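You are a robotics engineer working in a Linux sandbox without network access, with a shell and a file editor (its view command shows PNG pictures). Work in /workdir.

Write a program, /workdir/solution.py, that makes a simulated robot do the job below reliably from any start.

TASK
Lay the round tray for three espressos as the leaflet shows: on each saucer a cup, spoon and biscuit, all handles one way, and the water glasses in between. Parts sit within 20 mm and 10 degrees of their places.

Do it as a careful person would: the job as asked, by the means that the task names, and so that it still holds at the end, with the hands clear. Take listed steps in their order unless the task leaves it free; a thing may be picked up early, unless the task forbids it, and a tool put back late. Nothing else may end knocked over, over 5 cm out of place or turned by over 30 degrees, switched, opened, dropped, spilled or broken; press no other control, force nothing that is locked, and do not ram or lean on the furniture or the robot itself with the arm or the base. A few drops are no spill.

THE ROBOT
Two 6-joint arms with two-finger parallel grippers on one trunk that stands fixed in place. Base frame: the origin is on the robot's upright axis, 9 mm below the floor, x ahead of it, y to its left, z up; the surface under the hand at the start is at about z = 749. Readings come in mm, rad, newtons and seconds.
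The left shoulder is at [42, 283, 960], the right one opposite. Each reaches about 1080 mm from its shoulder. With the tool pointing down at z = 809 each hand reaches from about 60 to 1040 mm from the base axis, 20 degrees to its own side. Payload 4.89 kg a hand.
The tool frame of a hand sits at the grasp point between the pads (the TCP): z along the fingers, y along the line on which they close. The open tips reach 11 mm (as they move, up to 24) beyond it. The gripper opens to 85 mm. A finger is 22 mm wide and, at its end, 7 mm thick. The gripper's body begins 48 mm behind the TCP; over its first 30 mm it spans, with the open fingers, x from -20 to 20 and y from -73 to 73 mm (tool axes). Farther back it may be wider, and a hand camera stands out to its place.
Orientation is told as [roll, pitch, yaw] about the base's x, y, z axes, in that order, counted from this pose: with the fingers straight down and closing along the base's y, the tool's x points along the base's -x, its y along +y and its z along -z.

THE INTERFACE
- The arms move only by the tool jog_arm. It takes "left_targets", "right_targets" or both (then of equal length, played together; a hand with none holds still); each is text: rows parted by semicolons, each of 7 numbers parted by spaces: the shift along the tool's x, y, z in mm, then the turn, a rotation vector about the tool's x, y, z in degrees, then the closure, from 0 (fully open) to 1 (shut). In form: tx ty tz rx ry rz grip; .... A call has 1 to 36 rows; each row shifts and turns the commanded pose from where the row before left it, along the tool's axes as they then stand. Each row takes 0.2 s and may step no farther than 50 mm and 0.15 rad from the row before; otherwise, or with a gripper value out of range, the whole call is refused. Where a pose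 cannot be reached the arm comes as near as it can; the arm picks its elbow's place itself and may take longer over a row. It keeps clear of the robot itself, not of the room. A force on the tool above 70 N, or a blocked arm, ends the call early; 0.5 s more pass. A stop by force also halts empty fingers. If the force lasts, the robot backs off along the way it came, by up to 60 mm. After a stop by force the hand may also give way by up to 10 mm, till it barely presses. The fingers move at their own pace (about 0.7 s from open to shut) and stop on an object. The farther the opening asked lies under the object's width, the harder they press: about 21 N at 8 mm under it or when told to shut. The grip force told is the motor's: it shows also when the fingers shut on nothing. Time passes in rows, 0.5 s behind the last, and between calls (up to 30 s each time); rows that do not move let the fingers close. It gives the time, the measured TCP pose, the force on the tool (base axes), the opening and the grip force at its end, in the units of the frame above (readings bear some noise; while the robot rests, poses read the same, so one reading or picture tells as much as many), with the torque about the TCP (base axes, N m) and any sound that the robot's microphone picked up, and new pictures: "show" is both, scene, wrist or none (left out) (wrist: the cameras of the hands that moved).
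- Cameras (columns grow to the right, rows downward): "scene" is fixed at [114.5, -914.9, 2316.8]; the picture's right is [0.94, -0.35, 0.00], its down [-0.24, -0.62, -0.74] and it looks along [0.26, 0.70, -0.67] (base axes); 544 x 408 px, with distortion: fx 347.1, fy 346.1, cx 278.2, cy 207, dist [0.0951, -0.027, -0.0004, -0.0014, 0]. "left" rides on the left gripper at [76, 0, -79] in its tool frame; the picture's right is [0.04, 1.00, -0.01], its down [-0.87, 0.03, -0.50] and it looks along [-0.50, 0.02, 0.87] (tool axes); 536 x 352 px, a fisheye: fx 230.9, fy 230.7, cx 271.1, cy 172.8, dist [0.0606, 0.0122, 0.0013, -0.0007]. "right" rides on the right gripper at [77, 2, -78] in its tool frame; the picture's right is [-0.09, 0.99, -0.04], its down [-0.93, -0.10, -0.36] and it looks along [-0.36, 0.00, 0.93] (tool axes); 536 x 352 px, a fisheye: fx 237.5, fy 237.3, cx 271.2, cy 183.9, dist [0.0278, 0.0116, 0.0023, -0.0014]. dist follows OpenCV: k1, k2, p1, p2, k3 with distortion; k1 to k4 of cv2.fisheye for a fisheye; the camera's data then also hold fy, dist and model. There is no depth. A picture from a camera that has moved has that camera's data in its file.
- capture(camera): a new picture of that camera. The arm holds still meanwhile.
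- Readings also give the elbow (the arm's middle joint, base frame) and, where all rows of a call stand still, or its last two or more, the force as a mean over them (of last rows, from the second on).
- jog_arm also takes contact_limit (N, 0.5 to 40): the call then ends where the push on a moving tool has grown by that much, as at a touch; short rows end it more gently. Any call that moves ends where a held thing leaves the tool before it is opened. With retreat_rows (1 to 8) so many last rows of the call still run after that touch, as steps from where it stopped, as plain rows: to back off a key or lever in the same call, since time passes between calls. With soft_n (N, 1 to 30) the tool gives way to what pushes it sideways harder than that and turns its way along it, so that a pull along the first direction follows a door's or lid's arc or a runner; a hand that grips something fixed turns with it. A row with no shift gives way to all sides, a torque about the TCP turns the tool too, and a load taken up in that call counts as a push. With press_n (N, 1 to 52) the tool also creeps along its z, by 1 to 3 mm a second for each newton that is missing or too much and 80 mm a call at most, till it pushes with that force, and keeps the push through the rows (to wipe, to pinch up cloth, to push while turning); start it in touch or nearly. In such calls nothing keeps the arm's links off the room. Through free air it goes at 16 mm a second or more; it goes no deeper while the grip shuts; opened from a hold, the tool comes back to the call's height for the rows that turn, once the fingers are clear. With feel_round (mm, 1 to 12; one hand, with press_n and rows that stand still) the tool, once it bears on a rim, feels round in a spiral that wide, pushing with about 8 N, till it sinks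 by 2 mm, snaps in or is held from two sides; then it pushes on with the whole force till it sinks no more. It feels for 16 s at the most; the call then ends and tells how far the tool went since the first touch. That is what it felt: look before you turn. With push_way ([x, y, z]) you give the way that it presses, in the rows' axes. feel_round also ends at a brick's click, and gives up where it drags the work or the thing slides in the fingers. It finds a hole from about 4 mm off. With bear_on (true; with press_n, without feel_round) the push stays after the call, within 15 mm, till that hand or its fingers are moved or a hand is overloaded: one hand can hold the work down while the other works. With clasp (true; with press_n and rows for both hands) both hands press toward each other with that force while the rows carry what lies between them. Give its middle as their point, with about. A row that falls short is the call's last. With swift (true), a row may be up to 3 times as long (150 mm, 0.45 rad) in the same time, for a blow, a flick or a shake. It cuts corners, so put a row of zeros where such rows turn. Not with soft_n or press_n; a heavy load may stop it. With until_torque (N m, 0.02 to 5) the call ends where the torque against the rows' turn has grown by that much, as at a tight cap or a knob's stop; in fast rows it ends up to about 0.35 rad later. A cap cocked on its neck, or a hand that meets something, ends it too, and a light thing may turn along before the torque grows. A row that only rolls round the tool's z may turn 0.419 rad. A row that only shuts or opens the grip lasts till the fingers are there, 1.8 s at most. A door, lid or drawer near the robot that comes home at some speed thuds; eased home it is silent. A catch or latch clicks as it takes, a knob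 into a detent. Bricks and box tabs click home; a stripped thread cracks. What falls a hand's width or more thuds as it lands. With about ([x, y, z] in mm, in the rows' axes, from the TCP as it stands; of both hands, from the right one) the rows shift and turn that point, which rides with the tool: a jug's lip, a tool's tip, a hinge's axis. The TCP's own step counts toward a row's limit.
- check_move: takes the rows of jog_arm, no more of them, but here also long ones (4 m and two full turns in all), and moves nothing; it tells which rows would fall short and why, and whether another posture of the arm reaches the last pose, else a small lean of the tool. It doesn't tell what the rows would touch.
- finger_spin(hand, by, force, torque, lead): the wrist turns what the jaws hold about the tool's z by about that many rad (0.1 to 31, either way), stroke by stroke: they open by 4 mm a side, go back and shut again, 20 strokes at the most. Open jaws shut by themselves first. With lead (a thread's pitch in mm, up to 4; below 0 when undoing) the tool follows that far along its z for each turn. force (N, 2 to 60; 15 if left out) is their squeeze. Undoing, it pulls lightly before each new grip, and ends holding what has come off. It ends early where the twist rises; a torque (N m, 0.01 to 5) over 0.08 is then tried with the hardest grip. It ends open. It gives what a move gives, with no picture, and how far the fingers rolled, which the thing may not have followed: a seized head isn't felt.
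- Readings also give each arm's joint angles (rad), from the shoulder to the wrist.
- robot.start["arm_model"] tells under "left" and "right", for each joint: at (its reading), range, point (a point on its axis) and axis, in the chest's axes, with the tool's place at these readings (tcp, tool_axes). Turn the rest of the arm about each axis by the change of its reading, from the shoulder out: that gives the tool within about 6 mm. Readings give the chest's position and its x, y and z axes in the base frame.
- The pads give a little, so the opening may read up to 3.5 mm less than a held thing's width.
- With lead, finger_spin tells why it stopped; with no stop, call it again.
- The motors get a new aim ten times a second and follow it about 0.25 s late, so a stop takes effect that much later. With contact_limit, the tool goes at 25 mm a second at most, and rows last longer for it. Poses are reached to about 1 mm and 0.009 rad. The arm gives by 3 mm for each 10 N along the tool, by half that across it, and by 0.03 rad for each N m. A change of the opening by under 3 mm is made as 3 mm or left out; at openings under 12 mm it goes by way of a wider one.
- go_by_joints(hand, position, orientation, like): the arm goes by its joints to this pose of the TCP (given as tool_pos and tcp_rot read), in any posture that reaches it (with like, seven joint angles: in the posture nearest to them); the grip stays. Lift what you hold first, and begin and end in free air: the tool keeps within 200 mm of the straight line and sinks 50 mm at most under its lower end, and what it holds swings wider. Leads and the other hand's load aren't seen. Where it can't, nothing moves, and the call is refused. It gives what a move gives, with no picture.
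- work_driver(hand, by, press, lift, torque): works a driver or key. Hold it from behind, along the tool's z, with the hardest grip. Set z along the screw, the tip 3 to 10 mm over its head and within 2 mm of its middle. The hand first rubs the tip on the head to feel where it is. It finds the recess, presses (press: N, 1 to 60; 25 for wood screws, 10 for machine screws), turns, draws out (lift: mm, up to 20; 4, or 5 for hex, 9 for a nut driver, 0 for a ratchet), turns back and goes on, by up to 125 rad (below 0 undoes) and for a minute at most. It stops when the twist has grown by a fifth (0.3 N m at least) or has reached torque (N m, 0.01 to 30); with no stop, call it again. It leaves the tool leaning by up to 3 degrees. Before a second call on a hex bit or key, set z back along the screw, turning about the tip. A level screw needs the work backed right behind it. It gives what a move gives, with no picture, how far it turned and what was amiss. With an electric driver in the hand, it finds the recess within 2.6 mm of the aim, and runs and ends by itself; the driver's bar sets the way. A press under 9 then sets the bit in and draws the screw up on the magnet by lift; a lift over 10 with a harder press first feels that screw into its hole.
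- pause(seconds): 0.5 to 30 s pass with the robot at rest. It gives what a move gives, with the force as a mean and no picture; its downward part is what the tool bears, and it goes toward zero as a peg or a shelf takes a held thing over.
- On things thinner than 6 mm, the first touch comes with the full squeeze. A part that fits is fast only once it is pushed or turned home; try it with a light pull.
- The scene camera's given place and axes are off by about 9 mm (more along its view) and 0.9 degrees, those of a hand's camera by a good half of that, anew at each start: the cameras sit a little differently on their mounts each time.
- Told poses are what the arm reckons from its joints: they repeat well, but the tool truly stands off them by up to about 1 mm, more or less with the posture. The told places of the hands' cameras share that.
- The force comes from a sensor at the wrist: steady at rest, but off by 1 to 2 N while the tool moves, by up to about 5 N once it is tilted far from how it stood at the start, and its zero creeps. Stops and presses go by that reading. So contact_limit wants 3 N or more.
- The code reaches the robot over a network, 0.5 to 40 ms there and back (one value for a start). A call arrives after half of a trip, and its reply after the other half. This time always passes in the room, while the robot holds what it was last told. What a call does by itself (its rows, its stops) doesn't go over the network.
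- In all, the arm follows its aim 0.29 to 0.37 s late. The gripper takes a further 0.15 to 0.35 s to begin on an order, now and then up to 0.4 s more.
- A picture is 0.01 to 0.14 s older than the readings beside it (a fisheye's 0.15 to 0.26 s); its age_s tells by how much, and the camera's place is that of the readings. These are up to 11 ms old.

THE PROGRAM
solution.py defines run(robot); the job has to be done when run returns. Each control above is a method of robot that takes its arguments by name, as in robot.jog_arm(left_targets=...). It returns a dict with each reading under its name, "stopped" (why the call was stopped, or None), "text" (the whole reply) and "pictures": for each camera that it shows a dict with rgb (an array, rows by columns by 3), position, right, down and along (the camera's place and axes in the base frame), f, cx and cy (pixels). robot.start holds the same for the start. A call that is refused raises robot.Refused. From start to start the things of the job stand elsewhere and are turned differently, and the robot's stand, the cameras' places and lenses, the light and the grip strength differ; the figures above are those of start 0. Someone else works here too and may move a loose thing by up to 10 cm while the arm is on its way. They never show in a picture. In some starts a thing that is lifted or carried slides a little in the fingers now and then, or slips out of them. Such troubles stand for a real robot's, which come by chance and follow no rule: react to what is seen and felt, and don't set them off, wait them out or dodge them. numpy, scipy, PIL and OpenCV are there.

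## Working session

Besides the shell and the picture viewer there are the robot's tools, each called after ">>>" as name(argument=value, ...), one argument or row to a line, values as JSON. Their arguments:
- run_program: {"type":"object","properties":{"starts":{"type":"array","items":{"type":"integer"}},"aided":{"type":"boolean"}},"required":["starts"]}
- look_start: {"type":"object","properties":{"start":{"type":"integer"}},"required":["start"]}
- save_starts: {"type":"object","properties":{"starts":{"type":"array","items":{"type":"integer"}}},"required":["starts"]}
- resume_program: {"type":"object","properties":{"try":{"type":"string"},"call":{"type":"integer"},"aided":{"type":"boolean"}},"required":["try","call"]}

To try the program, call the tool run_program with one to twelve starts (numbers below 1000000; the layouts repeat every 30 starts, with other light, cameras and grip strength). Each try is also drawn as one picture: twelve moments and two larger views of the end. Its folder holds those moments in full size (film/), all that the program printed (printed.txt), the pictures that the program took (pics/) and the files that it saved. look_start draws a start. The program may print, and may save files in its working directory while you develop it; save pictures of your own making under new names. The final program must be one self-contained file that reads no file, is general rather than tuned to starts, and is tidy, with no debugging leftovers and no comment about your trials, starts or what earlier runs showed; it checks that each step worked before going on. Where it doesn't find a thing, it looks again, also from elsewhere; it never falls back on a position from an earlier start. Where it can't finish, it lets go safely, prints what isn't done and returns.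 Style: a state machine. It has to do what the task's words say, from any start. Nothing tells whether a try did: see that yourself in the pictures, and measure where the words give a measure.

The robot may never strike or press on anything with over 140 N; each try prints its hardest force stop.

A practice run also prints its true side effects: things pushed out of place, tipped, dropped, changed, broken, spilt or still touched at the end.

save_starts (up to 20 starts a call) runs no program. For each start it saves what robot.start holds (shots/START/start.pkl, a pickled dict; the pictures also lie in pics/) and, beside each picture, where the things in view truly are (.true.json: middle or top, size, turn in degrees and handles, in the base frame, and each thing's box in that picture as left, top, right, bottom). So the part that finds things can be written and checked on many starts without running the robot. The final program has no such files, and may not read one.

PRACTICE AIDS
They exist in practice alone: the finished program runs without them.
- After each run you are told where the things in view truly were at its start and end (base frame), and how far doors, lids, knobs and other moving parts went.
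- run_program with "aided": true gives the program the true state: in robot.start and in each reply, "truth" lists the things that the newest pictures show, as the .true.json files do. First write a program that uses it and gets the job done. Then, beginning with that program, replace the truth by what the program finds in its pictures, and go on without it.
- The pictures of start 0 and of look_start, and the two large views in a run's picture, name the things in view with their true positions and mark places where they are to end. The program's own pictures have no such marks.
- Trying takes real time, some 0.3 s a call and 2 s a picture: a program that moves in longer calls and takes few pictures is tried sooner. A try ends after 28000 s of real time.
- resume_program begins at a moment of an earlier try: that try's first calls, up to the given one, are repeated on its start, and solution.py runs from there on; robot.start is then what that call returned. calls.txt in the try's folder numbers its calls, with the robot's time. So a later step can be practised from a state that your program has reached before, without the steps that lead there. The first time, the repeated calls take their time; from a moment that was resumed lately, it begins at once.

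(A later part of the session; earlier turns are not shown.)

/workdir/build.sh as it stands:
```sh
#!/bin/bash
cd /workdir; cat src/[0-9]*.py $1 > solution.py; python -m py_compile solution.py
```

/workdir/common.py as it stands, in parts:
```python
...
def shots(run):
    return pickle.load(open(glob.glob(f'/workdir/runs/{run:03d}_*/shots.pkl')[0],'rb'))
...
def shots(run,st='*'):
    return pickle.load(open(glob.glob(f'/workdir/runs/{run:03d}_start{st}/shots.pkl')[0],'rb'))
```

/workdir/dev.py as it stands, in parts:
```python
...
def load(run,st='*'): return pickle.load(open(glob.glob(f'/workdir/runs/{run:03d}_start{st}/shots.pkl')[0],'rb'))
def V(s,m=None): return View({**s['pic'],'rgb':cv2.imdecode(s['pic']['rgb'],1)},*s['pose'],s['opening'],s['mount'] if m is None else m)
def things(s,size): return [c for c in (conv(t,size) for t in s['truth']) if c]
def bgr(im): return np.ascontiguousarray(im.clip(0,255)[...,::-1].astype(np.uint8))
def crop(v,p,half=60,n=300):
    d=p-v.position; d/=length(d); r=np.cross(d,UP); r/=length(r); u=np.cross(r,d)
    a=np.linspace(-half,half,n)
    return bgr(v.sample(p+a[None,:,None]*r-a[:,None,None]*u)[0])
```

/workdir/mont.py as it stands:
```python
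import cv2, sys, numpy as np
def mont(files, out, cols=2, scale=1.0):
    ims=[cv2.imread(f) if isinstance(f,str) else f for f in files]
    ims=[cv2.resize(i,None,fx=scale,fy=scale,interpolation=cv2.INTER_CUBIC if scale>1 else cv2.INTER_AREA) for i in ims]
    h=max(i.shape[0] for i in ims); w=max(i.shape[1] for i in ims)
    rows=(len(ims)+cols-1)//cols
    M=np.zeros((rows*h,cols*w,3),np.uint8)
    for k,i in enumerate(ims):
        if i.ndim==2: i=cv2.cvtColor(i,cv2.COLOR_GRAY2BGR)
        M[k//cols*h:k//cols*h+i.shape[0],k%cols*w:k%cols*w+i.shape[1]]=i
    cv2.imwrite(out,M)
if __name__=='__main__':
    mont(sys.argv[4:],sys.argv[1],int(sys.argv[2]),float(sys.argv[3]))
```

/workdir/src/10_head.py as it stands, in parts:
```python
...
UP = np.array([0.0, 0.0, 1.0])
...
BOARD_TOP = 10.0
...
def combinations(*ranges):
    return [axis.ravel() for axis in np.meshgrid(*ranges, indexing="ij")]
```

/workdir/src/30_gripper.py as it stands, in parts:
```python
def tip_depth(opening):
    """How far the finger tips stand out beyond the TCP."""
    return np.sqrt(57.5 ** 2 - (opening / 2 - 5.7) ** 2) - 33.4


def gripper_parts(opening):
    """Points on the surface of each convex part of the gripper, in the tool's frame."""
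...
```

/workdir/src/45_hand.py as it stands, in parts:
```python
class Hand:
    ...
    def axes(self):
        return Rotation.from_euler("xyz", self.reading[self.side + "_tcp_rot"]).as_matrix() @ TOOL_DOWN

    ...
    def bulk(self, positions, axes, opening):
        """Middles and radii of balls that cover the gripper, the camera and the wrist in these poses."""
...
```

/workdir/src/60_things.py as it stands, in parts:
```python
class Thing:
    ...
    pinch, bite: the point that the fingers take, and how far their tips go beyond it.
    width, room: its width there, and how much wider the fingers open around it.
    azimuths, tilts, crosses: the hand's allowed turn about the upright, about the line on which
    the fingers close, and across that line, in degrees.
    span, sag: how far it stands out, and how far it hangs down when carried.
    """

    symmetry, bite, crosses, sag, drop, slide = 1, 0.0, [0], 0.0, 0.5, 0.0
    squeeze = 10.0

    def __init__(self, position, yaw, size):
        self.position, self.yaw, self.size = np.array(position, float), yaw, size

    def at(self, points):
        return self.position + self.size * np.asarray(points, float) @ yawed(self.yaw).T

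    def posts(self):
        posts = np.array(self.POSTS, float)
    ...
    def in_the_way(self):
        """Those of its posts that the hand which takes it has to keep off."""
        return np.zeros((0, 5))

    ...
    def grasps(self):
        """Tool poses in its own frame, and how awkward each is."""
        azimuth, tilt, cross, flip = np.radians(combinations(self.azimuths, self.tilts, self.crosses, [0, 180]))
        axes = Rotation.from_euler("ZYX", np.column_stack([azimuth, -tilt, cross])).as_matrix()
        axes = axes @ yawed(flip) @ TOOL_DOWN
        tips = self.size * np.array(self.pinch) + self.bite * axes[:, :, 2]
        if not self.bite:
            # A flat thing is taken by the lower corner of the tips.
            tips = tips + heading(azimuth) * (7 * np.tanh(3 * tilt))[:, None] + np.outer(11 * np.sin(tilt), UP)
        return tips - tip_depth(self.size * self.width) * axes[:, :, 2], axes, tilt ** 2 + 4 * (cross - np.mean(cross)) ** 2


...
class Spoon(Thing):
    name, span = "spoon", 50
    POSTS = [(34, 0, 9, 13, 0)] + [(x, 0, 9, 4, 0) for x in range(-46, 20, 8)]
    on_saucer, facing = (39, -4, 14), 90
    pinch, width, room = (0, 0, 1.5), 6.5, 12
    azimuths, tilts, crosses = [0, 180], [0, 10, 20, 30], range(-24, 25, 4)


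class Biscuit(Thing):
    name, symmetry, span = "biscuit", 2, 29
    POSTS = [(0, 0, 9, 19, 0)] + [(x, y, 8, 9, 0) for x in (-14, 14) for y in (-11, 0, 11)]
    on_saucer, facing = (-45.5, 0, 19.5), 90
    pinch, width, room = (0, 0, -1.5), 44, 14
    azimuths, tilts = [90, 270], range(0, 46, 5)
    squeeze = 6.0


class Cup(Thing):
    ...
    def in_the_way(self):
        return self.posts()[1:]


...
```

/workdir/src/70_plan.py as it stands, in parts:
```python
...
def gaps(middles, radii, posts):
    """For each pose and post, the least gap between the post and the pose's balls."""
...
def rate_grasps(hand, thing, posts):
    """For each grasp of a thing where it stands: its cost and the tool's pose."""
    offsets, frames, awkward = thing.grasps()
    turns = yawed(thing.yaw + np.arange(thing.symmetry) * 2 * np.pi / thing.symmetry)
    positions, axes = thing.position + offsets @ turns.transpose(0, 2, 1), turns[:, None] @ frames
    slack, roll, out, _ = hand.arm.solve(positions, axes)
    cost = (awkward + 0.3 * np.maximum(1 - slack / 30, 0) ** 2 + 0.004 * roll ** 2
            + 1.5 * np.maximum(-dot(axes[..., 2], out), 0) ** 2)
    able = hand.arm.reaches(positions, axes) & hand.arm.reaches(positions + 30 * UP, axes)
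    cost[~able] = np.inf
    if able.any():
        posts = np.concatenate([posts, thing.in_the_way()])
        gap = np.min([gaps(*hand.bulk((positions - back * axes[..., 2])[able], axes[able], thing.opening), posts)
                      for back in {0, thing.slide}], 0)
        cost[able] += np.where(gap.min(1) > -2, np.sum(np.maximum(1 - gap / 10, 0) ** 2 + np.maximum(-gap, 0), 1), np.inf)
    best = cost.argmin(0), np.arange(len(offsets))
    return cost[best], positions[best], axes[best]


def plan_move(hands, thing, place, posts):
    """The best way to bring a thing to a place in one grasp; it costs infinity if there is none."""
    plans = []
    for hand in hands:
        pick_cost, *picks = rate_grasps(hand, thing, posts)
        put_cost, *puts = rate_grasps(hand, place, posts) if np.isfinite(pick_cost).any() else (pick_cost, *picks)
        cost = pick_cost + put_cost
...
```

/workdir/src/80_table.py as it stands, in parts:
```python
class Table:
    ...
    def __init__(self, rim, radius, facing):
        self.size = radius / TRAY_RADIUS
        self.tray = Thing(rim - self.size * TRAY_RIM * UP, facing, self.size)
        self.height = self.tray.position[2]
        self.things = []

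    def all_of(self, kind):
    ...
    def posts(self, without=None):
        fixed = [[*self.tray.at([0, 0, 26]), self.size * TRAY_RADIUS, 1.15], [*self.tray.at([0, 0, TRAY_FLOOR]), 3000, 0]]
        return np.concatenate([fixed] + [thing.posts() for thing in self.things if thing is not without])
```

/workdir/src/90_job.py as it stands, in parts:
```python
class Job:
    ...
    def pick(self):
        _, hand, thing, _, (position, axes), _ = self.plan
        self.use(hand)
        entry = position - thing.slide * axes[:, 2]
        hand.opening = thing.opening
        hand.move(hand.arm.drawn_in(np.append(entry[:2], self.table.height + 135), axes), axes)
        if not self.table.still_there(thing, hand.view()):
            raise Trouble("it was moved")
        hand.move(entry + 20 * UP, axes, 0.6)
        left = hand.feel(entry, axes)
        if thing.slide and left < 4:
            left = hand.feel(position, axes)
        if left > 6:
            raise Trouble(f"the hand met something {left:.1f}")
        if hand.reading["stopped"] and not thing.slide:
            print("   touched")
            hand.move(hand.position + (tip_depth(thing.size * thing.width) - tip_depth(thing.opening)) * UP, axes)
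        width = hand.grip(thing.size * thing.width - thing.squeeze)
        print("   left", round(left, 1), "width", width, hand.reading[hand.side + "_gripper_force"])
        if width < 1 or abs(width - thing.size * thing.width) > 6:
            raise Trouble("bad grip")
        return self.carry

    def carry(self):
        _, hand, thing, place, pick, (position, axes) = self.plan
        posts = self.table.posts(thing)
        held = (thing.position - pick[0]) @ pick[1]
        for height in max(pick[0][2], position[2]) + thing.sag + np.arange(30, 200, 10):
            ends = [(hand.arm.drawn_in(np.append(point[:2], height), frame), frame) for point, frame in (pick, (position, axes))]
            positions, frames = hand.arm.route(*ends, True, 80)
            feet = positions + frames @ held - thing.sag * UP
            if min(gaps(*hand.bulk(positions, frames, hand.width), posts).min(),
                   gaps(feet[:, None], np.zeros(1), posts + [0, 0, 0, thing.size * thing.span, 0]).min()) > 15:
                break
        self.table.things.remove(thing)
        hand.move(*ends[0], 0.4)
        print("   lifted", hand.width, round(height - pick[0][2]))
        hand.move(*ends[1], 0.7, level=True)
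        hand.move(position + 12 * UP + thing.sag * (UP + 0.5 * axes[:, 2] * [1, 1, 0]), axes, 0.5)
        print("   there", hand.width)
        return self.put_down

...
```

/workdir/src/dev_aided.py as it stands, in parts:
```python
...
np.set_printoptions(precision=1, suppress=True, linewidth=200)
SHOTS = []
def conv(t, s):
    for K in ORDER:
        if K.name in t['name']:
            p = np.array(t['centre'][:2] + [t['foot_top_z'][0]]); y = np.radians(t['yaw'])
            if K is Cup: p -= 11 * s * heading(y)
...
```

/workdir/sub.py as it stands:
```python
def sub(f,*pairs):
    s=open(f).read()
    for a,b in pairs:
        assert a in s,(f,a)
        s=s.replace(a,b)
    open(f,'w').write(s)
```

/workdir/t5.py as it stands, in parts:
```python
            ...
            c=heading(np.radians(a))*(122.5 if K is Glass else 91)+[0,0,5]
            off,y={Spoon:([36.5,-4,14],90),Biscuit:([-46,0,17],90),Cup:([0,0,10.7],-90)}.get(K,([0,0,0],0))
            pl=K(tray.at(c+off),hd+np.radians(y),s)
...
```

>>> run_program(
  starts=[60,67],
  aided=true,
)

```text
start 60: the program ran to its end; ended at 387 s after 218 calls; force stops 0; side effects: none; picture: runs/015_start60/film.png
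truly, at the start (base frame, mm): round bar tray middle [791.0, 22.0, 761.0], turned -94.0 degrees; small saucer middle [636.0, 428.0, 767.0], turned 159.0 degrees; demitasse cup middle [1030.0, -150.0, 785.0], turned -144.0 degrees; demitasse spoon middle [768.0, -257.0, 772.0], turned 100.0 degrees; wrapped ginger biscuit middle [801.0, -381.0, 773.0], turned -166.0 degrees; small water glass middle [923.0, -177.0, 795.0], turned -110.0 degrees; small saucer middle [756.0, 291.0, 767.0], turned -96.0 degrees; demitasse cup middle [1025.0, -257.0, 785.0], turned -166.0 degrees; demitasse spoon middle [824.0, -242.0, 773.0], turned 103.0 degrees; wrapped ginger biscuit middle [864.0, -370.0, 773.0], turned 102.0 degrees; small water glass middle [937.0, -257.0, 795.0], turned 173.0 degrees; small saucer middle [860.0, 428.0, 767.0], turned 25.0 degrees; demitasse cup middle [1047.0, -358.0, 785.0], turned 145.0 degrees; demitasse spoon middle [872.0, -254.0, 770.0], turned 116.0 degrees; wrapped ginger biscuit middle [912.0, -361.0, 773.0], turned 100.0 degrees; small water glass middle [861.0, 297.0, 794.0], turned -8.0 degrees
truly, at the end (base frame, mm): round bar tray middle [791.0, 22.0, 761.0], turned -94.0 degrees; small saucer middle [636.0, 428.0, 767.0], turned 159.0 degrees; demitasse cup middle [1030.0, -149.0, 785.0], turned -144.0 degrees; demitasse spoon middle [768.0, -257.0, 772.0], turned 100.0 degrees; wrapped ginger biscuit middle [801.0, -382.0, 773.0], turned -164.0 degrees; small water glass middle [923.0, -177.0, 795.0], turned -110.0 degrees; small saucer middle [756.0, 291.0, 767.0], turned -96.0 degrees; demitasse cup middle [1025.0, -257.0, 785.0], turned -166.0 degrees; demitasse spoon middle [825.0, -242.0, 773.0], turned 103.0 degrees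; wrapped ginger biscuit middle [864.0, -371.0, 773.0], turned 106.0 degrees; small water glass middle [937.0, -257.0, 795.0], turned 173.0 degrees; small saucer middle [860.0, 428.0, 767.0], turned 25.0 degrees; demitasse cup middle [1048.0, -358.0, 785.0], turned 145.0 degrees; demitasse spoon middle [873.0, -255.0, 770.0], turned 116.0 degrees; wrapped ginger biscuit middle [914.0, -361.0, 773.0], turned 102.0 degrees; small water glass middle [861.0, 297.0, 794.0], turned -8.0 degrees

start 67: the program ran to its end; ended at 329 s after 182 calls; force stops 0; side effects: trio glass is still touched; picture: runs/015_start67/film.png
truly, at the start (base frame, mm): round bar tray middle [787.0, 146.0, 756.0], turned -80.0 degrees; small saucer middle [631.0, 535.0, 761.0], turned 50.0 degrees; demitasse cup middle [1016.0, -22.0, 781.0], turned 44.0 degrees; demitasse spoon middle [776.0, -168.0, 765.0], turned 112.0 degrees; wrapped ginger biscuit middle [823.0, -287.0, 766.0], turned 23.0 degrees; small water glass middle [916.0, -79.0, 792.0], turned -82.0 degrees; small saucer middle [723.0, 401.0, 761.0], turned 82.0 degrees; demitasse cup middle [1036.0, -126.0, 781.0], turned -170.0 degrees; demitasse spoon middle [816.0, -152.0, 765.0], turned 108.0 degrees; wrapped ginger biscuit middle [877.0, -265.0, 766.0], turned 112.0 degrees; small water glass middle [930.0, -166.0, 792.0], turned 147.0 degrees; small saucer middle [846.0, 519.0, 761.0], turned 14.0 degrees; demitasse cup middle [1057.0, -221.0, 781.0], turned 157.0 degrees; demitasse spoon middle [856.0, -136.0, 765.0], turned 112.0 degrees; wrapped ginger biscuit middle [931.0, -244.0, 766.0], turned 110.0 degrees; small water glass middle [841.0, 405.0, 791.0], turned -170.0 degrees
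truly, at the end (base frame, mm): round bar tray middle [787.0, 146.0, 756.0], turned -80.0 degrees; small saucer middle [631.0, 535.0, 761.0], turned 50.0 degrees; demitasse cup middle [1017.0, -20.0, 781.0], turned 43.0 degrees; demitasse spoon middle [776.0, -165.0, 765.0], turned 111.0 degrees; wrapped ginger biscuit middle [829.0, -294.0, 766.0], turned 21.0 degrees; small water glass middle [917.0, -77.0, 792.0], turned -82.0 degrees; small saucer middle [723.0, 401.0, 761.0], turned 82.0 degrees; demitasse cup middle [1037.0, -124.0, 781.0], turned -171.0 degrees; demitasse spoon middle [816.0, -150.0, 765.0], turned 108.0 degrees; wrapped ginger biscuit middle [882.0, -267.0, 766.0], turned 106.0 degrees; small water glass middle [912.0, -165.0, 795.0], turned 93.0 degrees; small saucer middle [846.0, 519.0, 761.0], turned 14.0 degrees; demitasse cup middle [1057.0, -220.0, 781.0], turned 156.0 degrees; demitasse spoon middle [856.0, -134.0, 765.0], turned 111.0 degrees; wrapped ginger biscuit middle [940.0, -266.0, 761.0], turned 111.0 degrees; small water glass middle [841.0, 405.0, 791.0], turned -170.0 degrees
```

```bash
cd /workdir && paste runs/015_*/log.txt | cut -c1-130
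```

```text
1 -3 0 6 | 0.9 -0.1 16.1 0.4 0.2 0	1 -3 0 6 | 0.4 -0.2 20.0 3.5 0.3 1
1 -3 5 6 | 0.4 -3.5 15.5 6.4 3.9 10	1 -3 5 6 | 0.6 -5.7 1.1 1.6 0.8 45
1 -4 20 6 | 0.7 -0.1 16.0 0.4 0.2 0	1 -4 20 6 | 0.7 0.2 20.3 0.5 0.1 0
1 -4 0 2 | 0.3 -0.1 15.7 -0.1 0.1 0	1 -4 0 2 | 0.7 -0.2 23.1 0.6 0.1 0
0 -6 0 2 | 0.6 -0.2 26.1 3.1 1.4 0	0 -6 0 2 | 0.6 0.6 18.9 2.5 1.5 0
0 -6 5 2 | 0.4 -2.9 9.7 7.1 5.9 4	0 -6 5 2 | 0.8 0.2 18.0 3.4 1.8 1
0 -3 5 2 | 0.5 -0.6 0.0 0.3 0.2 22	0 -3 5 2 | 0.6 1.0 0.1 1.1 -0.1 13
0 -8 20 2 | 2.0 -0.2 17.4 2.5 1.5 0	0 -8 20 2 | 1.6 0.2 18.7 1.9 0.6 0
0 -9 0 6 | 3.2 -0.2 16.2 2.9 0.3 0	0 -9 0 6 | 2.5 0.2 22.9 3.9 1.5 0
0 -9 5 6 | 2.8 4.1 0.1 0.7 0.0 17	0 -9 5 6 | 2.6 -6.4 18.9 14.1 7.9 7
0 -8 20 6 | 1.9 -0.2 16.1 0.7 0.5 0	0 -8 20 6 | 1.6 0.2 23.3 8.0 1.7 1
0 -6 0 6 | 0.6 -0.2 16.0 3.1 1.2 0	0 -6 0 6 | 0.8 0.2 24.0 5.2 2.4 0
0 -3 0 6 | 0.8 3.0 0.1 0.3 -0.8 0	0 -3 0 6 | 0.4 0.2 23.0 0.3 0.1 0
0 -6 5 6 | 0.4 -2.5 15.3 12.0 5.1 4	0 -6 5 6 | 0.4 -6.4 18.9 14.9 7.6 11
-	-
1 -3 0 6 | 0.8 -0.1 15.8 0.5 0.1 0	1 -3 0 6 | 0.5 0.2 18.0 0.6 0.0 0
1 -3 5 6 | 0.3 -3.5 15.3 6.1 3.7 9	1 -3 5 6 | 0.3 -4.5 16.3 8.7 4.0 8
1 -4 20 6 | 0.8 -0.1 15.6 0.7 0.1 0	1 -4 20 6 | 1.0 0.2 20.2 2.6 0.0 1
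1 -4 0 2 | 0.6 -0.1 16.1 3.0 -0.8 0	1 -4 0 2 | 0.7 -0.2 22.9 0.8 0.3 0
0 -6 0 2 | 0.2 -0.2 26.1 1.4 0.1 0	0 -6 0 2 | 1.1 0.6 18.0 0.7 0.3 0
0 -6 5 2 | 0.6 -0.2 26.5 0.0 0.3 0	0 -6 5 2 | 0.3 0.2 18.6 0.5 0.2 0
0 -3 5 2 | 0.5 -1.8 0.0 0.8 0.0 16	0 -3 5 2 | 0.8 0.6 0.2 0.2 -0.5 19
0 -8 20 2 | 0.8 -0.2 18.3 2.6 1.2 0	0 -8 20 2 | 0.8 0.2 17.8 3.3 0.2 0
0 -9 0 6 | 0.5 -0.2 16.1 0.9 0.1 0	0 -9 0 6 | 0.8 0.2 23.0 0.9 0.1 0
0 -9 5 6 | 0.8 -0.2 17.6 0.5 0.1 1	0 -9 5 6 | 0.5 0.2 22.7 1.2 0.1 0
0 -8 20 6 | 0.5 -0.2 15.5 0.3 0.1 0	0 -8 20 6 | 0.6 0.2 23.3 0.5 0.2 0
0 -6 0 6 | 0.5 -0.2 15.8 0.5 0.3 0	0 -6 0 6 | 1.1 0.2 22.6 0.4 0.3 0
0 -3 0 6 | 0.6 -0.2 17.8 0.5 0.1 0	0 -3 0 6 | 0.6 0.2 22.8 0.9 0.3 0
0 -6 5 6 | 0.7 -0.2 18.0 0.8 0.2 0	0 -6 5 6 | 0.9 0.2 23.4 3.7 0.1 0
-	-
1 -3 0 6 | 0.8 -0.1 15.5 0.5 0.1 0	1 -3 0 6 | 0.4 0.2 17.8 0.5 0.2 1
1 -3 5 6 | 0.6 -4.1 16.5 6.6 3.1 10	1 -3 5 6 | 0.6 -8.4 14.7 7.7 6.8 26
1 -4 20 6 | 0.9 -0.1 15.9 3.1 0.1 0	1 -4 20 6 | 0.4 0.2 18.2 2.2 0.1 0
1 -4 0 2 | 0.5 -0.1 16.0 0.8 0.1 0	1 -4 0 2 | 0.7 0.2 23.7 0.4 0.1 0
0 -6 0 2 | 0.4 -0.2 25.8 0.6 0.1 0	0 -6 0 2 | 0.6 0.6 18.4 0.6 0.3 0
0 -6 5 2 | 0.6 -0.2 25.9 0.5 0.2 0	0 -6 5 2 | 0.3 0.2 18.2 0.6 0.1 0
0 -3 5 2 | 1.0 -0.6 1.6 1.8 0.7 1	0 -3 5 2 | 0.5 1.8 0.1 0.2 -0.3 20
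0 -8 20 2 | 0.4 -0.2 17.5 0.5 0.3 0	-
0 -9 0 6 | 0.3 -0.2 15.4 0.7 0.0 0	
0 -9 5 6 | 0.5 -0.2 15.7 0.5 0.0 0	
0 -8 20 6 | 1.0 -0.2 15.3 0.0 0.1 0	
0 -6 0 6 | 0.4 -0.2 15.4 2.8 0.9 0	
0 -3 0 6 | 0.5 -0.2 16.3 2.4 0.1 1	
0 -6 5 6 | 0.8 -0.2 18.6 0.3 0.1 0	
-	
```

```bash
cd /workdir
python - <<'E'
from sub import sub
sub('src/60_things.py',
('''        azimuth, tilt, cross, flip = np.radians(combinations(self.azimuths, self.tilts, self.crosses, [0, 180]))
''','''        *angles, shift = combinations(self.azimuths, self.tilts, self.crosses, [0, 180], self.shifts)
        azimuth, tilt, cross, flip = np.radians(angles)
'''),
("tips = self.size * np.array(self.pinch) +","tips = self.size * (self.pinch + np.outer(shift, [1, 0, 0])) +"),
("        return tips - tip_depth(self.size * self.width) * axes[:, :, 2], axes, tilt ** 2 + 4 * (cross - np.mean(cross)) ** 2",
"""        awkward = tilt ** 2 + 4 * (cross - np.mean(cross)) ** 2 + 0.01 * np.abs(shift)
        return tips - tip_depth(self.size * self.width) * axes[:, :, 2], axes, awkward"""),
("    squeeze = 10.0\n","    squeeze, shifts = 10.0, [0]\n"),
("(39, -4, 14), 90","(38.5, -4, 16), 88.5"),
("[0, 180], [0, 10, 20, 30], range(-24, 25, 4)","[0, 180], [15, 22, 30, 38], range(-24, 25, 4)\n    shifts = [0, -22, -11, -33]"),
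("(-45.5, 0, 19.5), 90","(-45.5, 0, 19), 90"),("(0, 0, -1.5), 44, 14","(0, 0, -2.5), 44, 12"),("[90, 270], range(0, 46, 5)","[90, 270], range(20, 51, 5)"))
s=open('src/70_plan.py').read()
a=s.index('    if able.any():'); b=s.index('    best = cost.argmin(0)')
s=s[:a]+'''    if able.any():
        posts = np.concatenate([posts, thing.in_the_way()])
        stages = [(thing.slide, thing.opening), (0, thing.opening if thing.slide else thing.size * thing.width)]
        gap = np.min([gaps(*hand.bulk((positions - back * axes[..., 2])[able], axes[able], opening), posts)
                      for back, opening in stages], 0)
        if not thing.bite:
            # The tips stay above the wide things that a flat one lies on.
            wide = posts[:, 3] > 50
            rise = np.clip(0.3 - gap[:, wide].min(1), 0, 5)
            gap[:, wide] += rise[:, None]
            positions[able] += np.outer(rise, UP)
            cost[able] += 0.15 * rise
        tight = np.maximum(1 - gap / 10, 0) ** 2 + np.maximum(-gap, 0)
        cost[able] += np.where(gap.min(1) > -2, tight.sum(1), np.inf)
'''+s[b:]
open('src/70_plan.py','w').write(s)
sub('src/80_table.py',("        self.things = []\n","        self.things, self.felt = [], []\n"),("np.concatenate([fixed] +","np.concatenate([fixed + self.felt] +"))
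sub('src/90_job.py',('''        if left > 6:
''','''        if isinstance(thing, Spoon) and hand.reading["stopped"] and left > 1.2:
            tips = hand.position + np.concatenate(gripper_parts(hand.opening)) @ axes.T
            lowest = tips[:, 2].min()
            if lowest > self.table.height + BOARD_TOP + 4:
                print("   rail", round(left, 1), round(lowest - self.table.height, 1))
                middle = position + axes @ [-8 * np.sign(axes[2, 0]), 0, tip_depth(hand.opening)]
                self.table.felt += [[*(middle + aside * axes[:, 1])[:2], lowest + 2, 7, 0] for aside in (-12, 0, 12)]
                self.rise()
                return self.inspect
        if left > 6:
'''),
("        self.table.things.remove(thing)\n","        self.table.things.remove(thing)\n        self.table.felt.clear()\n"),
('''hand.reading[hand.side + "_gripper_force"])''','''hand.reading[hand.side + "_gripper_force"], hand.reading["stopped"], "lean", np.degrees(np.arcsin(axes[2, :2])))'''))
sub('src/dev_aided.py',("SHOTS = []\n","""SHOTS = []
import builtins
LOG = open('log.txt', 'w')
def print(*a): builtins.print(*a, file=LOG, flush=True)
"""))
E
./build.sh src/dev_aided.py; sed -i 's/Spoon:(\[36.5,-4,14\],90),Biscuit:(\[-46,0,17\],90)/Spoon:([38.5,-4,16],90),Biscuit:([-45.5,0,19],90)/' t5.py; python t5.py 2>/dev/null | cut -d'|' -f2,3,6 | awk 'NR%3==0 || /inf|[2-9]\.[0-9]\//{print NR-1,$0}'
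```

```text
2  l0.8/17 r0.8/17 r0.8/17 | r1.3/20 r1.3/20 r1.3/20 |  10
3  r0.8/17 r0.8/17 r0.9/17 | r1.3/20 r1.2/20 r2.1/20 |  12
5  r0.7/17 r0.7/17 r0.8/17 | r1.3/20 r1.2/20 r1.3/20 |  8
6  r0.8/17 r0.8/17 r1.1/19 | r1.3/20 r1.3/20 r2.2/40 |  11
8  r0.8/17 r0.8/17 r0.8/17 | r1.3/20 r1.2/20 r1.2/20 |  9
11  r0.8/17 r0.8/17 r0.8/17 | r1.3/20 r1.2/20 r1.2/20 |  8
14  r0.8/17 r0.8/17 r0.9/17 | r1.3/20 r1.2/20 r1.4/20 |  7
17  r1.0/19 r0.7/17 r0.7/17 | r1.3/20 r1.2/20 r1.9/30 |  4
20  l0.7/17 r0.8/17 r0.9/19 | r1.3/20 r1.3/20 r1.2/20 |  4
23  l0.7/17 r0.9/16 r0.8/16 | r1.3/20 r1.3/20 r1.2/20 |  5
26  l0.9/19 r0.8/17 r1.2/19 | r1.3/20 r1.3/20 r1.6/30 |  5
29  r0.8/17 r0.8/17 r0.9/16 | r1.3/20 r1.2/20 r1.2/20 |  6
```

>>> run_program(
  starts=[104,113,75,79],
  aided=true,
)

```text
start 104: the program ran to its end; ended at 897 s after 508 calls; force stops 0; side effects: none; picture: runs/016_start104/film.png
truly, at the start (base frame, mm): round bar tray middle [857.0, -163.0, 760.0], turned -99.0 degrees; small saucer middle [804.0, 264.0, 766.0], turned -39.0 degrees; demitasse cup middle [995.0, -448.0, 785.0], turned -66.0 degrees; demitasse spoon middle [716.0, -429.0, 768.0], turned 87.0 degrees; wrapped ginger biscuit middle [691.0, -526.0, 770.0], turned -107.0 degrees; small water glass middle [897.0, -417.0, 796.0], turned -126.0 degrees; small saucer middle [876.0, 125.0, 766.0], turned 144.0 degrees; demitasse cup middle [959.0, -545.0, 785.0], turned -65.0 degrees; demitasse spoon middle [760.0, -448.0, 767.0], turned 69.0 degrees; wrapped ginger biscuit middle [751.0, -544.0, 770.0], turned -107.0 degrees; small water glass middle [863.0, -512.0, 796.0], turned -120.0 degrees; small saucer middle [978.0, 225.0, 766.0], turned 83.0 degrees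; demitasse cup middle [939.0, -624.0, 785.0], turned -72.0 degrees; demitasse spoon middle [820.0, -460.0, 768.0], turned 81.0 degrees; wrapped ginger biscuit middle [819.0, -574.0, 770.0], turned 83.0 degrees; small water glass middle [985.0, 83.0, 796.0], turned 151.0 degrees
truly, at the end (base frame, mm): round bar tray middle [857.0, -163.0, 760.0], turned -99.0 degrees; small saucer middle [824.0, -70.0, 762.0], turned -60.0 degrees; demitasse cup middle [791.0, -248.0, 793.0], turned -102.0 degrees; demitasse spoon middle [991.0, -195.0, 775.0], turned 77.0 degrees; wrapped ginger biscuit middle [776.0, -61.0, 772.0], turned 79.0 degrees; small water glass middle [899.0, -285.0, 791.0], turned -120.0 degrees; small saucer middle [954.0, -182.0, 762.0], turned 106.0 degrees; demitasse cup middle [821.0, -82.0, 793.0], turned -101.0 degrees; demitasse spoon middle [859.0, -88.0, 773.0], turned 88.0 degrees; wrapped ginger biscuit middle [912.0, -175.0, 771.0], turned -99.0 degrees; small water glass middle [941.0, -65.0, 791.0], turned -90.0 degrees; small saucer middle [793.0, -237.0, 762.0], turned 90.0 degrees; demitasse cup middle [951.0, -193.0, 793.0], turned -101.0 degrees; demitasse spoon middle [831.0, -250.0, 774.0], turned 83.0 degrees; wrapped ginger biscuit middle [750.0, -228.0, 771.0], turned -105.0 degrees; small water glass middle [731.0, -140.0, 791.0], turned 142.0 degrees

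start 113: the program ran to its end; ended at 811 s after 446 calls; force stops 0; side effects: none; picture: runs/016_start113/film.png
truly, at the start (base frame, mm): round bar tray middle [786.0, 97.0, 761.0], turned -60.0 degrees; small saucer middle [603.0, 449.0, 766.0], turned 12.0 degrees; demitasse cup middle [1042.0, -114.0, 785.0], turned -33.0 degrees; demitasse spoon middle [778.0, -199.0, 769.0], turned 97.0 degrees; wrapped ginger biscuit middle [802.0, -321.0, 770.0], turned -82.0 degrees; small water glass middle [921.0, -134.0, 795.0], turned -23.0 degrees; small saucer middle [714.0, 358.0, 766.0], turned -21.0 degrees; demitasse cup middle [1054.0, -213.0, 785.0], turned -47.0 degrees; demitasse spoon middle [823.0, -220.0, 766.0], turned 88.0 degrees; wrapped ginger biscuit middle [860.0, -312.0, 770.0], turned 121.0 degrees; small water glass middle [939.0, -236.0, 795.0], turned 75.0 degrees; small saucer middle [796.0, 483.0, 766.0], turned 12.0 degrees; demitasse cup middle [1038.0, -281.0, 785.0], turned 117.0 degrees; demitasse spoon middle [864.0, -213.0, 766.0], turned 94.0 degrees; wrapped ginger biscuit middle [929.0, -310.0, 770.0], turned 128.0 degrees; small water glass middle [844.0, 389.0, 796.0], turned -174.0 degrees
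truly, at the end (base frame, mm): round bar tray middle [786.0, 97.0, 761.0], turned -60.0 degrees; small saucer middle [879.0, 114.0, 762.0], turned -8.0 degrees; demitasse cup middle [1042.0, -114.0, 785.0], turned -33.0 degrees; demitasse spoon middle [919.0, 118.0, 775.0], turned 102.0 degrees; wrapped ginger biscuit middle [836.0, 107.0, 771.0], turned -83.0 degrees; small water glass middle [866.0, 1.0, 791.0], turned -7.0 degrees; small saucer middle [725.0, 166.0, 762.0], turned -15.0 degrees; demitasse cup middle [757.0, -4.0, 792.0], turned -79.0 degrees; demitasse spoon middle [763.0, 168.0, 774.0], turned 102.0 degrees; wrapped ginger biscuit middle [685.0, 159.0, 771.0], turned 99.0 degrees; small water glass middle [662.0, 73.0, 791.0], turned 106.0 degrees; small saucer middle [755.0, 7.0, 762.0], turned 16.0 degrees; demitasse cup middle [727.0, 155.0, 792.0], turned -78.0 degrees; demitasse spoon middle [792.0, 9.0, 774.0], turned 102.0 degrees; wrapped ginger biscuit middle [710.0, 0.0, 772.0], turned -81.0 degrees; small water glass middle [826.0, 215.0, 791.0], turned 172.0 degrees

start 75: the program ran to its end; ended at 737 s after 415 calls; force stops 0; side effects: none; picture: runs/016_start75/film.png
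truly, at the start (base frame, mm): round bar tray middle [775.0, 171.0, 744.0], turned -77.0 degrees; small saucer middle [601.0, 567.0, 750.0], turned -179.0 degrees; demitasse cup middle [965.0, 9.0, 768.0], turned 20.0 degrees; demitasse spoon middle [744.0, -119.0, 756.0], turned 132.0 degrees; wrapped ginger biscuit middle [781.0, -227.0, 757.0], turned 15.0 degrees; small water glass middle [869.0, -19.0, 778.0], turned -100.0 degrees; small saucer middle [677.0, 462.0, 750.0], turned 159.0 degrees; demitasse cup middle [997.0, -72.0, 768.0], turned 68.0 degrees; demitasse spoon middle [791.0, -117.0, 754.0], turned 132.0 degrees; wrapped ginger biscuit middle [838.0, -208.0, 757.0], turned 109.0 degrees; small water glass middle [916.0, -125.0, 778.0], turned -151.0 degrees; small saucer middle [754.0, 575.0, 750.0], turned -88.0 degrees; demitasse cup middle [1035.0, -159.0, 768.0], turned 8.0 degrees; demitasse spoon middle [828.0, -91.0, 756.0], turned 148.0 degrees; wrapped ginger biscuit middle [894.0, -188.0, 757.0], turned 18.0 degrees; small water glass middle [819.0, 447.0, 776.0], turned 91.0 degrees
truly, at the end (base frame, mm): round bar tray middle [775.0, 171.0, 744.0], turned -77.0 degrees; small saucer middle [721.0, 239.0, 745.0], turned 150.0 degrees; demitasse cup middle [862.0, 177.0, 773.0], turned -81.0 degrees; demitasse spoon middle [778.0, 90.0, 756.0], turned 103.0 degrees; wrapped ginger biscuit middle [681.0, 232.0, 754.0], turned -80.0 degrees; small water glass middle [847.0, 83.0, 772.0], turned -91.0 degrees; small saucer middle [861.0, 186.0, 745.0], turned 142.0 degrees; demitasse cup middle [998.0, -71.0, 768.0], turned 68.0 degrees; demitasse spoon middle [755.0, 240.0, 757.0], turned 102.0 degrees; wrapped ginger biscuit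 middle [823.0, 180.0, 754.0], turned 95.0 degrees; small water glass middle [663.0, 152.0, 772.0], turned -128.0 degrees; small saucer middle [745.0, 89.0, 745.0], turned -90.0 degrees; demitasse cup middle [723.0, 228.0, 773.0], turned -80.0 degrees; demitasse spoon middle [896.0, 188.0, 757.0], turned 101.0 degrees; wrapped ginger biscuit middle [705.0, 82.0, 754.0], turned 97.0 degrees; small water glass middle [815.0, 278.0, 772.0], turned 83.0 degrees

start 79: the program ran to its end; ended at 758 s after 394 calls; force stops 0; side effects: none; picture: runs/016_start79/film.png
truly, at the start (base frame, mm): round bar tray middle [772.0, 148.0, 748.0], turned -73.0 degrees; small saucer middle [599.0, 546.0, 754.0], turned 14.0 degrees; demitasse cup middle [961.0, -36.0, 772.0], turned -25.0 degrees; demitasse spoon middle [724.0, -179.0, 756.0], turned 122.0 degrees; wrapped ginger biscuit middle [785.0, -282.0, 757.0], turned -66.0 degrees; small water glass middle [848.0, -70.0, 783.0], turned -180.0 degrees; small saucer middle [709.0, 417.0, 754.0], turned 103.0 degrees; demitasse cup middle [993.0, -113.0, 772.0], turned 6.0 degrees; demitasse spoon middle [774.0, -159.0, 756.0], turned 114.0 degrees; wrapped ginger biscuit middle [835.0, -259.0, 757.0], turned -66.0 degrees; small water glass middle [882.0, -151.0, 783.0], turned 140.0 degrees; small saucer middle [834.0, 521.0, 754.0], turned -83.0 degrees; demitasse cup middle [1020.0, -191.0, 772.0], turned -119.0 degrees; demitasse spoon middle [820.0, -157.0, 754.0], turned 120.0 degrees; wrapped ginger biscuit middle [884.0, -237.0, 757.0], turned -66.0 degrees; small water glass middle [834.0, 410.0, 783.0], turned 145.0 degrees
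truly, at the end (base frame, mm): round bar tray middle [772.0, 148.0, 747.0], turned -73.0 degrees; small saucer middle [869.0, 159.0, 749.0], turned -15.0 degrees; demitasse cup middle [871.0, 147.0, 780.0], turned -83.0 degrees; demitasse spoon middle [910.0, 160.0, 762.0], turned 98.0 degrees; wrapped ginger biscuit middle [670.0, 220.0, 758.0], turned -89.0 degrees; small water glass middle [848.0, 45.0, 779.0], turned -165.0 degrees; small saucer middle [713.0, 225.0, 749.0], turned 113.0 degrees; demitasse cup middle [735.0, 44.0, 780.0], turned -84.0 degrees; demitasse spoon middle [753.0, 225.0, 762.0], turned 98.0 degrees; wrapped ginger biscuit middle [824.0, 153.0, 759.0], turned -83.0 degrees; small water glass middle [645.0, 132.0, 779.0], turned 166.0 degrees; small saucer middle [734.0, 56.0, 749.0], turned -74.0 degrees; demitasse cup middle [715.0, 214.0, 780.0], turned -83.0 degrees; demitasse spoon middle [774.0, 56.0, 762.0], turned 98.0 degrees; wrapped ginger biscuit middle [687.0, 51.0, 759.0], turned 97.0 degrees; small water glass middle [822.0, 267.0, 779.0], turned 134.0 degrees
```

```bash
cd /workdir; for d in runs/016_*; do echo $d; grep -v '^   \(left\|lifted\|there\|held\|put\)\|^fits\|^ \[\|^touch' $d/log.txt | grep -v '\(saucer\|cup\|glass\).*ERR \[ *-\?[01]\..\? *-\?[01]\..*tilt 0' | cut -c1-170; done
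```

```text
runs/016_start104
   rail 2.4 17.5
   GONE 253.3 spoon [ 716.  -429.   762.5] [array([ 712. , -444. ,  760.5]), array([ 760. , -448. ,  761.5]), array([ 820. , -461. ,  762.5])]
279.4 spoon right 1.5 ERR [-1.2 -1.4  0.4] -1 tilt 12
   rail 4.3 18.4
323.2 spoon right 1.3 ERR [-3.3 -0.8 -0.6] 4 tilt 10
   rail 3.1 18.2
pick: bad grip
   GONE 377.9 spoon [ 820.  -461.   762.5] [array([ 991. , -195. ,  769.5]), array([860. , -83. , 768.5]), array([ 820. , -466. ,  761.5])]
411.1 spoon right 1.9 ERR [-1.3 -0.4 -0.6] 5 tilt 11
442.6 biscuit right 1.3 ERR [ 5.8 -1.  -5.7] 2 tilt 12
479.6 biscuit right 1.2 ERR [ 3.4  0.6 -5.7] 2 tilt 14
522.1 biscuit right 1.4 ERR [ 3.4  0.6 -5.7] -4 tilt 13
587.5 spoon right 1.2 ERR [-2.1 -1.6 -0.6] 4 tilt 12
pick: bad grip
   GONE 703.8 cup [825.  -72.5 764. ] [array([ 793.4, -236.6,  764. ]), array([821.8, -69.7, 764. ]), array([ 953.2, -181.5,  764. ])]
   GONE 703.8 spoon [859.  -85.  767.5] [array([ 991. , -195. ,  769.5]), array([850. , -87. , 766.5]), array([ 831. , -250. ,  768.5])]
   GONE 738.4 biscuit [780.  -63.  766.5] [array([783. , -70. , 766.5]), array([ 912. , -175. ,  766.5]), array([ 750. , -228. ,  766.5])]
   GONE 779.5 cup [821.8 -69.7 764. ] [array([ 793.4, -236.6,  764. ]), array([833. , -71.7, 764. ]), array([ 953.2, -181.5,  764. ])]
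   GONE 779.5 spoon [850.  -87.  766.5] [array([ 991. , -195. ,  769.5]), array([860. , -88. , 767.5]), array([ 831. , -250. ,  768.5])]
779.5 biscuit left 4.7 ERR [-0.5 -0.2 -4.7] 0 tilt 16
runs/016_start113
182.3 saucer left 1.0 ERR [ 1.  -2.3  0.2] 0 tilt 0
261.0 spoon left 0.8 ERR [0.3 0.6 0.2] 3 tilt 12
   rail 4.0 16.2
314.6 spoon right 1.8 ERR [-2.  -1.  -0.8] 3 tilt 11
   rail 4.0 17.3
358.9 spoon right 1.5 ERR [-3.  -0.8 -0.8] 3 tilt 11
392.8 biscuit right 1.4 ERR [ 3.4  1.2 -5.9] -4 tilt 13
427.8 biscuit right 1.4 ERR [ 6.3  0.6 -5.9] -2 tilt 11
463.7 biscuit right 1.3 ERR [ 1.4  1.6 -4.9] -2 tilt 15
pick: the hand met something 10.4
pick: the hand met something 9.8
pick: the hand met something 10.2
runs/016_start75
   touched
250.9 spoon left 0.8 ERR [-1.2  0.  -0.2] 3 tilt 13
   rail 4.5 20.2
303.5 spoon left 1.4 ERR [-2.4 -0.8 -0.2] 3 tilt 14
334.0 spoon left 0.8 ERR [-2.2  0.2 -0.2] 3 tilt 14
375.3 biscuit right 1.4 ERR [ 4.2  0.3 -5. ] -4 tilt 12
414.3 biscuit left 1.3 ERR [ 2.  -0.4 -5. ] 1 tilt 15
456.6 biscuit right 1.3 ERR [ 2.  -0.4 -5. ] -2 tilt 15
inspect: no way
inspect: no way
inspect: no way
runs/016_start79
217.7 saucer left 0.8 ERR [ 1.1 -2.1 -0.2] 0 tilt 0
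255.4 spoon left 0.7 ERR [0.  0.4 0.3] 3 tilt 10
291.4 spoon left 0.7 ERR [-1.1 -0.5  0.3] 3 tilt 14
   rail 4.3 17.2
346.0 spoon left 2.8 ERR [-4.2 -1.1 -0.7] 9 tilt 12
373.5 spoon left 1.0 ERR [-1.1 -0.5  0.3] 3 tilt 10
415.5 biscuit right 1.3 ERR [ 2.8 -0.6 -4.9] 0 tilt 14
458.2 biscuit right 1.3 ERR [ 4.9  0.1 -5.9] -6 tilt 13
506.2 biscuit right 1.3 ERR [ 1.   0.6 -4.9] 0 tilt 15
```

```bash
cd /workdir
awk '/^522/,/^587/' runs/016_start104/log.txt | cut -c1-160; grep -h -B5 'spoon.*ERR' runs/016_*/log.txt | grep -v 'lifted\|there\|--' | tr -d '\n' | sed 's/   left/\n/g' | sed 's/stopped in.*got/STOP/; s/  */ /g' | cut -c1-200; cat > t7.py <<'E'
from dev import *
o=[]
for run,st,k,n in ((16,113,'cup',[0,3,4,6]),(12,83,'cup',[1]),(12,86,'cup',[1]),(16,79,'cup',[1,3]),(16,104,'cup',[1,3])):
    S=load(run,st)['shots']
    L=[s for s in S if s.get('kind')==k]
    for i in n:
        s=L[i]; o.append(crop(V(s),s['target']+(45*UP if s['tag']=='held' else 35*UP),70,320))
mont(o,'v/a.png',5)
E
python t7.py
```

```text
522.1 biscuit right 1.4 ERR [ 3.4  0.6 -5.7] -4 tilt 13
   left 0.8 width 62.6 38.8 None lean [-10.  -0.]
   lifted 62.6 96
   there 62.6
   held [-0.3 -0.5 -1. ] 0 tilt 0
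   put left 1.1 False [1.1, 0.5, -0.2]
559.9 cup right 0.1 ERR [-0.8  0.3  0.6] 0 tilt 0
   left 0.5 width 6.5 38.4 None lean [15.  -7.7]
   lifted 6.5 32
   there 6.5
   held [-0.4 -0.2 -0.5] 1 tilt 9
   put left 1.2 False [0.8, 0.1, 2.8]
587.5 spoon right 1.2 ERR [-2.1 -1.6 -0.6] 4 tilt 12

 0.5 width 8.2 38.4 None lean [-15. -7.7] held [ 0.5 -0.9 -0.2] -4 tilt 9 put left 0.6 False [0.7, 0.9, -0.8]279.4 spoon right 1.5 ERR [-1.2 -1.4 0.4] -1 tilt 12
 0.7 width 7.1 38.4 None lean [15. -7.7] held [-0.4 0.2 -0.3] 2 tilt 2 put left 0.6 False [0.8, 0.2, 2.2]323.2 spoon right 1.3 ERR [-3.3 -0.8 -0.6] 4 tilt 10
 0.9 width 6.8 38.7 None lean [ 22. -11.1] held [-1.4 0.7 0.7] 5 tilt 15 put left 0.6 False [1.2, -0.4, 2.8]411.1 spoon right 1.9 ERR [-1.3 -0.4 -0.6] 5 tilt 11
 0.5 width 6.5 38.4 None lean [15. -7.7] held [-0.4 -0.2 -0.5] 1 tilt 9 put left 1.2 False [0.8, 0.1, 2.8]587.5 spoon right 1.2 ERR [-2.1 -1.6 -0.6] 4 tilt 12
 0.3 width 6.4 32.2 None lean [-15. 7.7] held [-0.5 0.8 0.3] 2 tilt 9 put left 0.9 False [0.3, 1.2, 2.3]261.0 spoon left 0.8 ERR [0.3 0.6 0.2] 3 tilt 12
 0.3 width 8.4 32.7 None lean [15. -7.7] held [-1.6 0.6 1.4] 2 tilt 3 put left 0.9 False [1.0, 0.1, 0.1]314.6 spoon right 1.8 ERR [-2. -1. -0.8] 3 tilt 11
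 0.5 width 7.5 32.8 None lean [15. -7.7] held [-1. -0.4 0.3] 2 tilt 3 put left 0.8 False [0.9, 0.9, -0.9]358.9 spoon right 1.5 ERR [-3. -0.8 -0.8] 3 tilt 11
 0.4 width 6.0 26.8 None lean [-15. 7.7] held [-0.9 1.1 0.5] 2 tilt 8 put left 0.6 False [0.5, 0.0, 3.2]250.9 spoon left 0.8 ERR [-1.2 0. -0.2] 3 tilt 13
 0.2 width 7.2 27.1 None lean [-15. 7.7] held [-1.4 -0.9 0.3] 2 tilt 4 put left 0.6 False [0.1, 1.4, 1.0]303.5 spoon left 1.4 ERR [-2.4 -0.8 -0.2] 3 tilt 14
 1.4 width 6.0 26.6 None lean [-15. 7.7] held [-0.4 0.1 1.8] 2 tilt 10 put left 0.6 False [0.5, 0.8, 1.8]334.0 spoon left 0.8 ERR [-2.2 0.2 -0.2] 3 tilt 14
 0.5 width 6.5 35.7 None lean [-15. 7.7] held [-0.4 0.6 0.5] 2 tilt 9 put left 1.2 False [0.4, -0.7, 1.6]255.4 spoon left 0.7 ERR [0. 0.4 0.3] 3 tilt 10
 0.6 width 6.5 36.2 None lean [-15. 7.7] held [ 0.3 -0.2 0. ] 3 tilt 8 put left 1.3 False [0.9, -0.6, 2.0]291.4 spoon left 0.7 ERR [-1.1 -0.5 0.3] 3 tilt 14
 0.6 width 7.2 36.5 None lean [-30. 13.8] held [-3.1 -0.1 0.1] 7 tilt 6 put left 0.6 False [0.0, 0.2, 2.2]346.0 spoon left 2.8 ERR [-4.2 -1.1 -0.7] 9 tilt 12
 1.1 width 6.5 36.3 None lean [-15. 7.7] held [-0.1 -0.4 -0.7] 2 tilt 8 put left 0.8 False [0.2, -0.2, 1.8]373.5 spoon left 1.0 ERR [-1.1 -0.5 0.3] 3 tilt 10
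```

View /workdir/v/a.png

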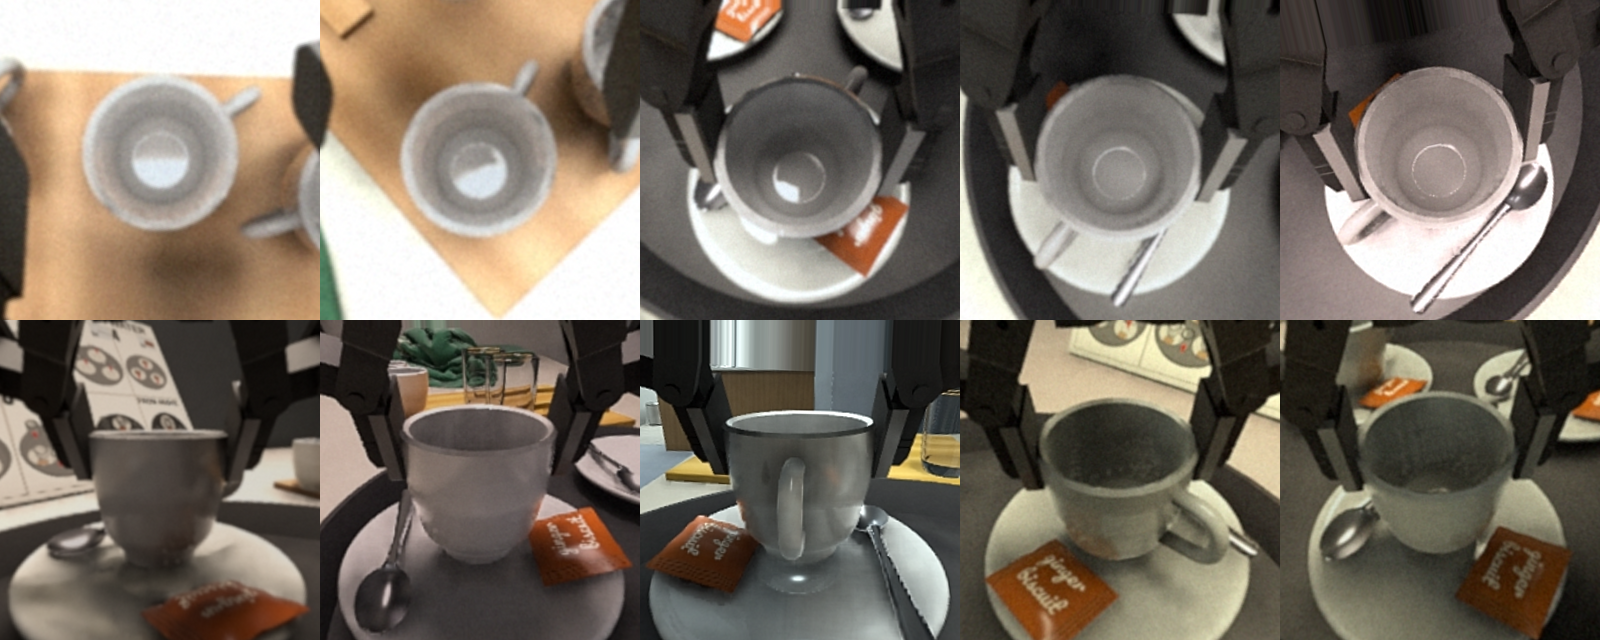

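```bash
cd /workdir && cat > t7.py <<'E'
from dev import *
o=[]
for f in sorted(glob.glob('runs/01[126]_*/shots.pkl')):
    D=pickle.load(open(f,'rb')); s=[s for s in D['shots'] if s['tag']=='pair'][-3]; o.append(bgr(V(s).rgb))
mont(o,'v/a.png',3)
E
python t7.py
```

```text
(no output)
```

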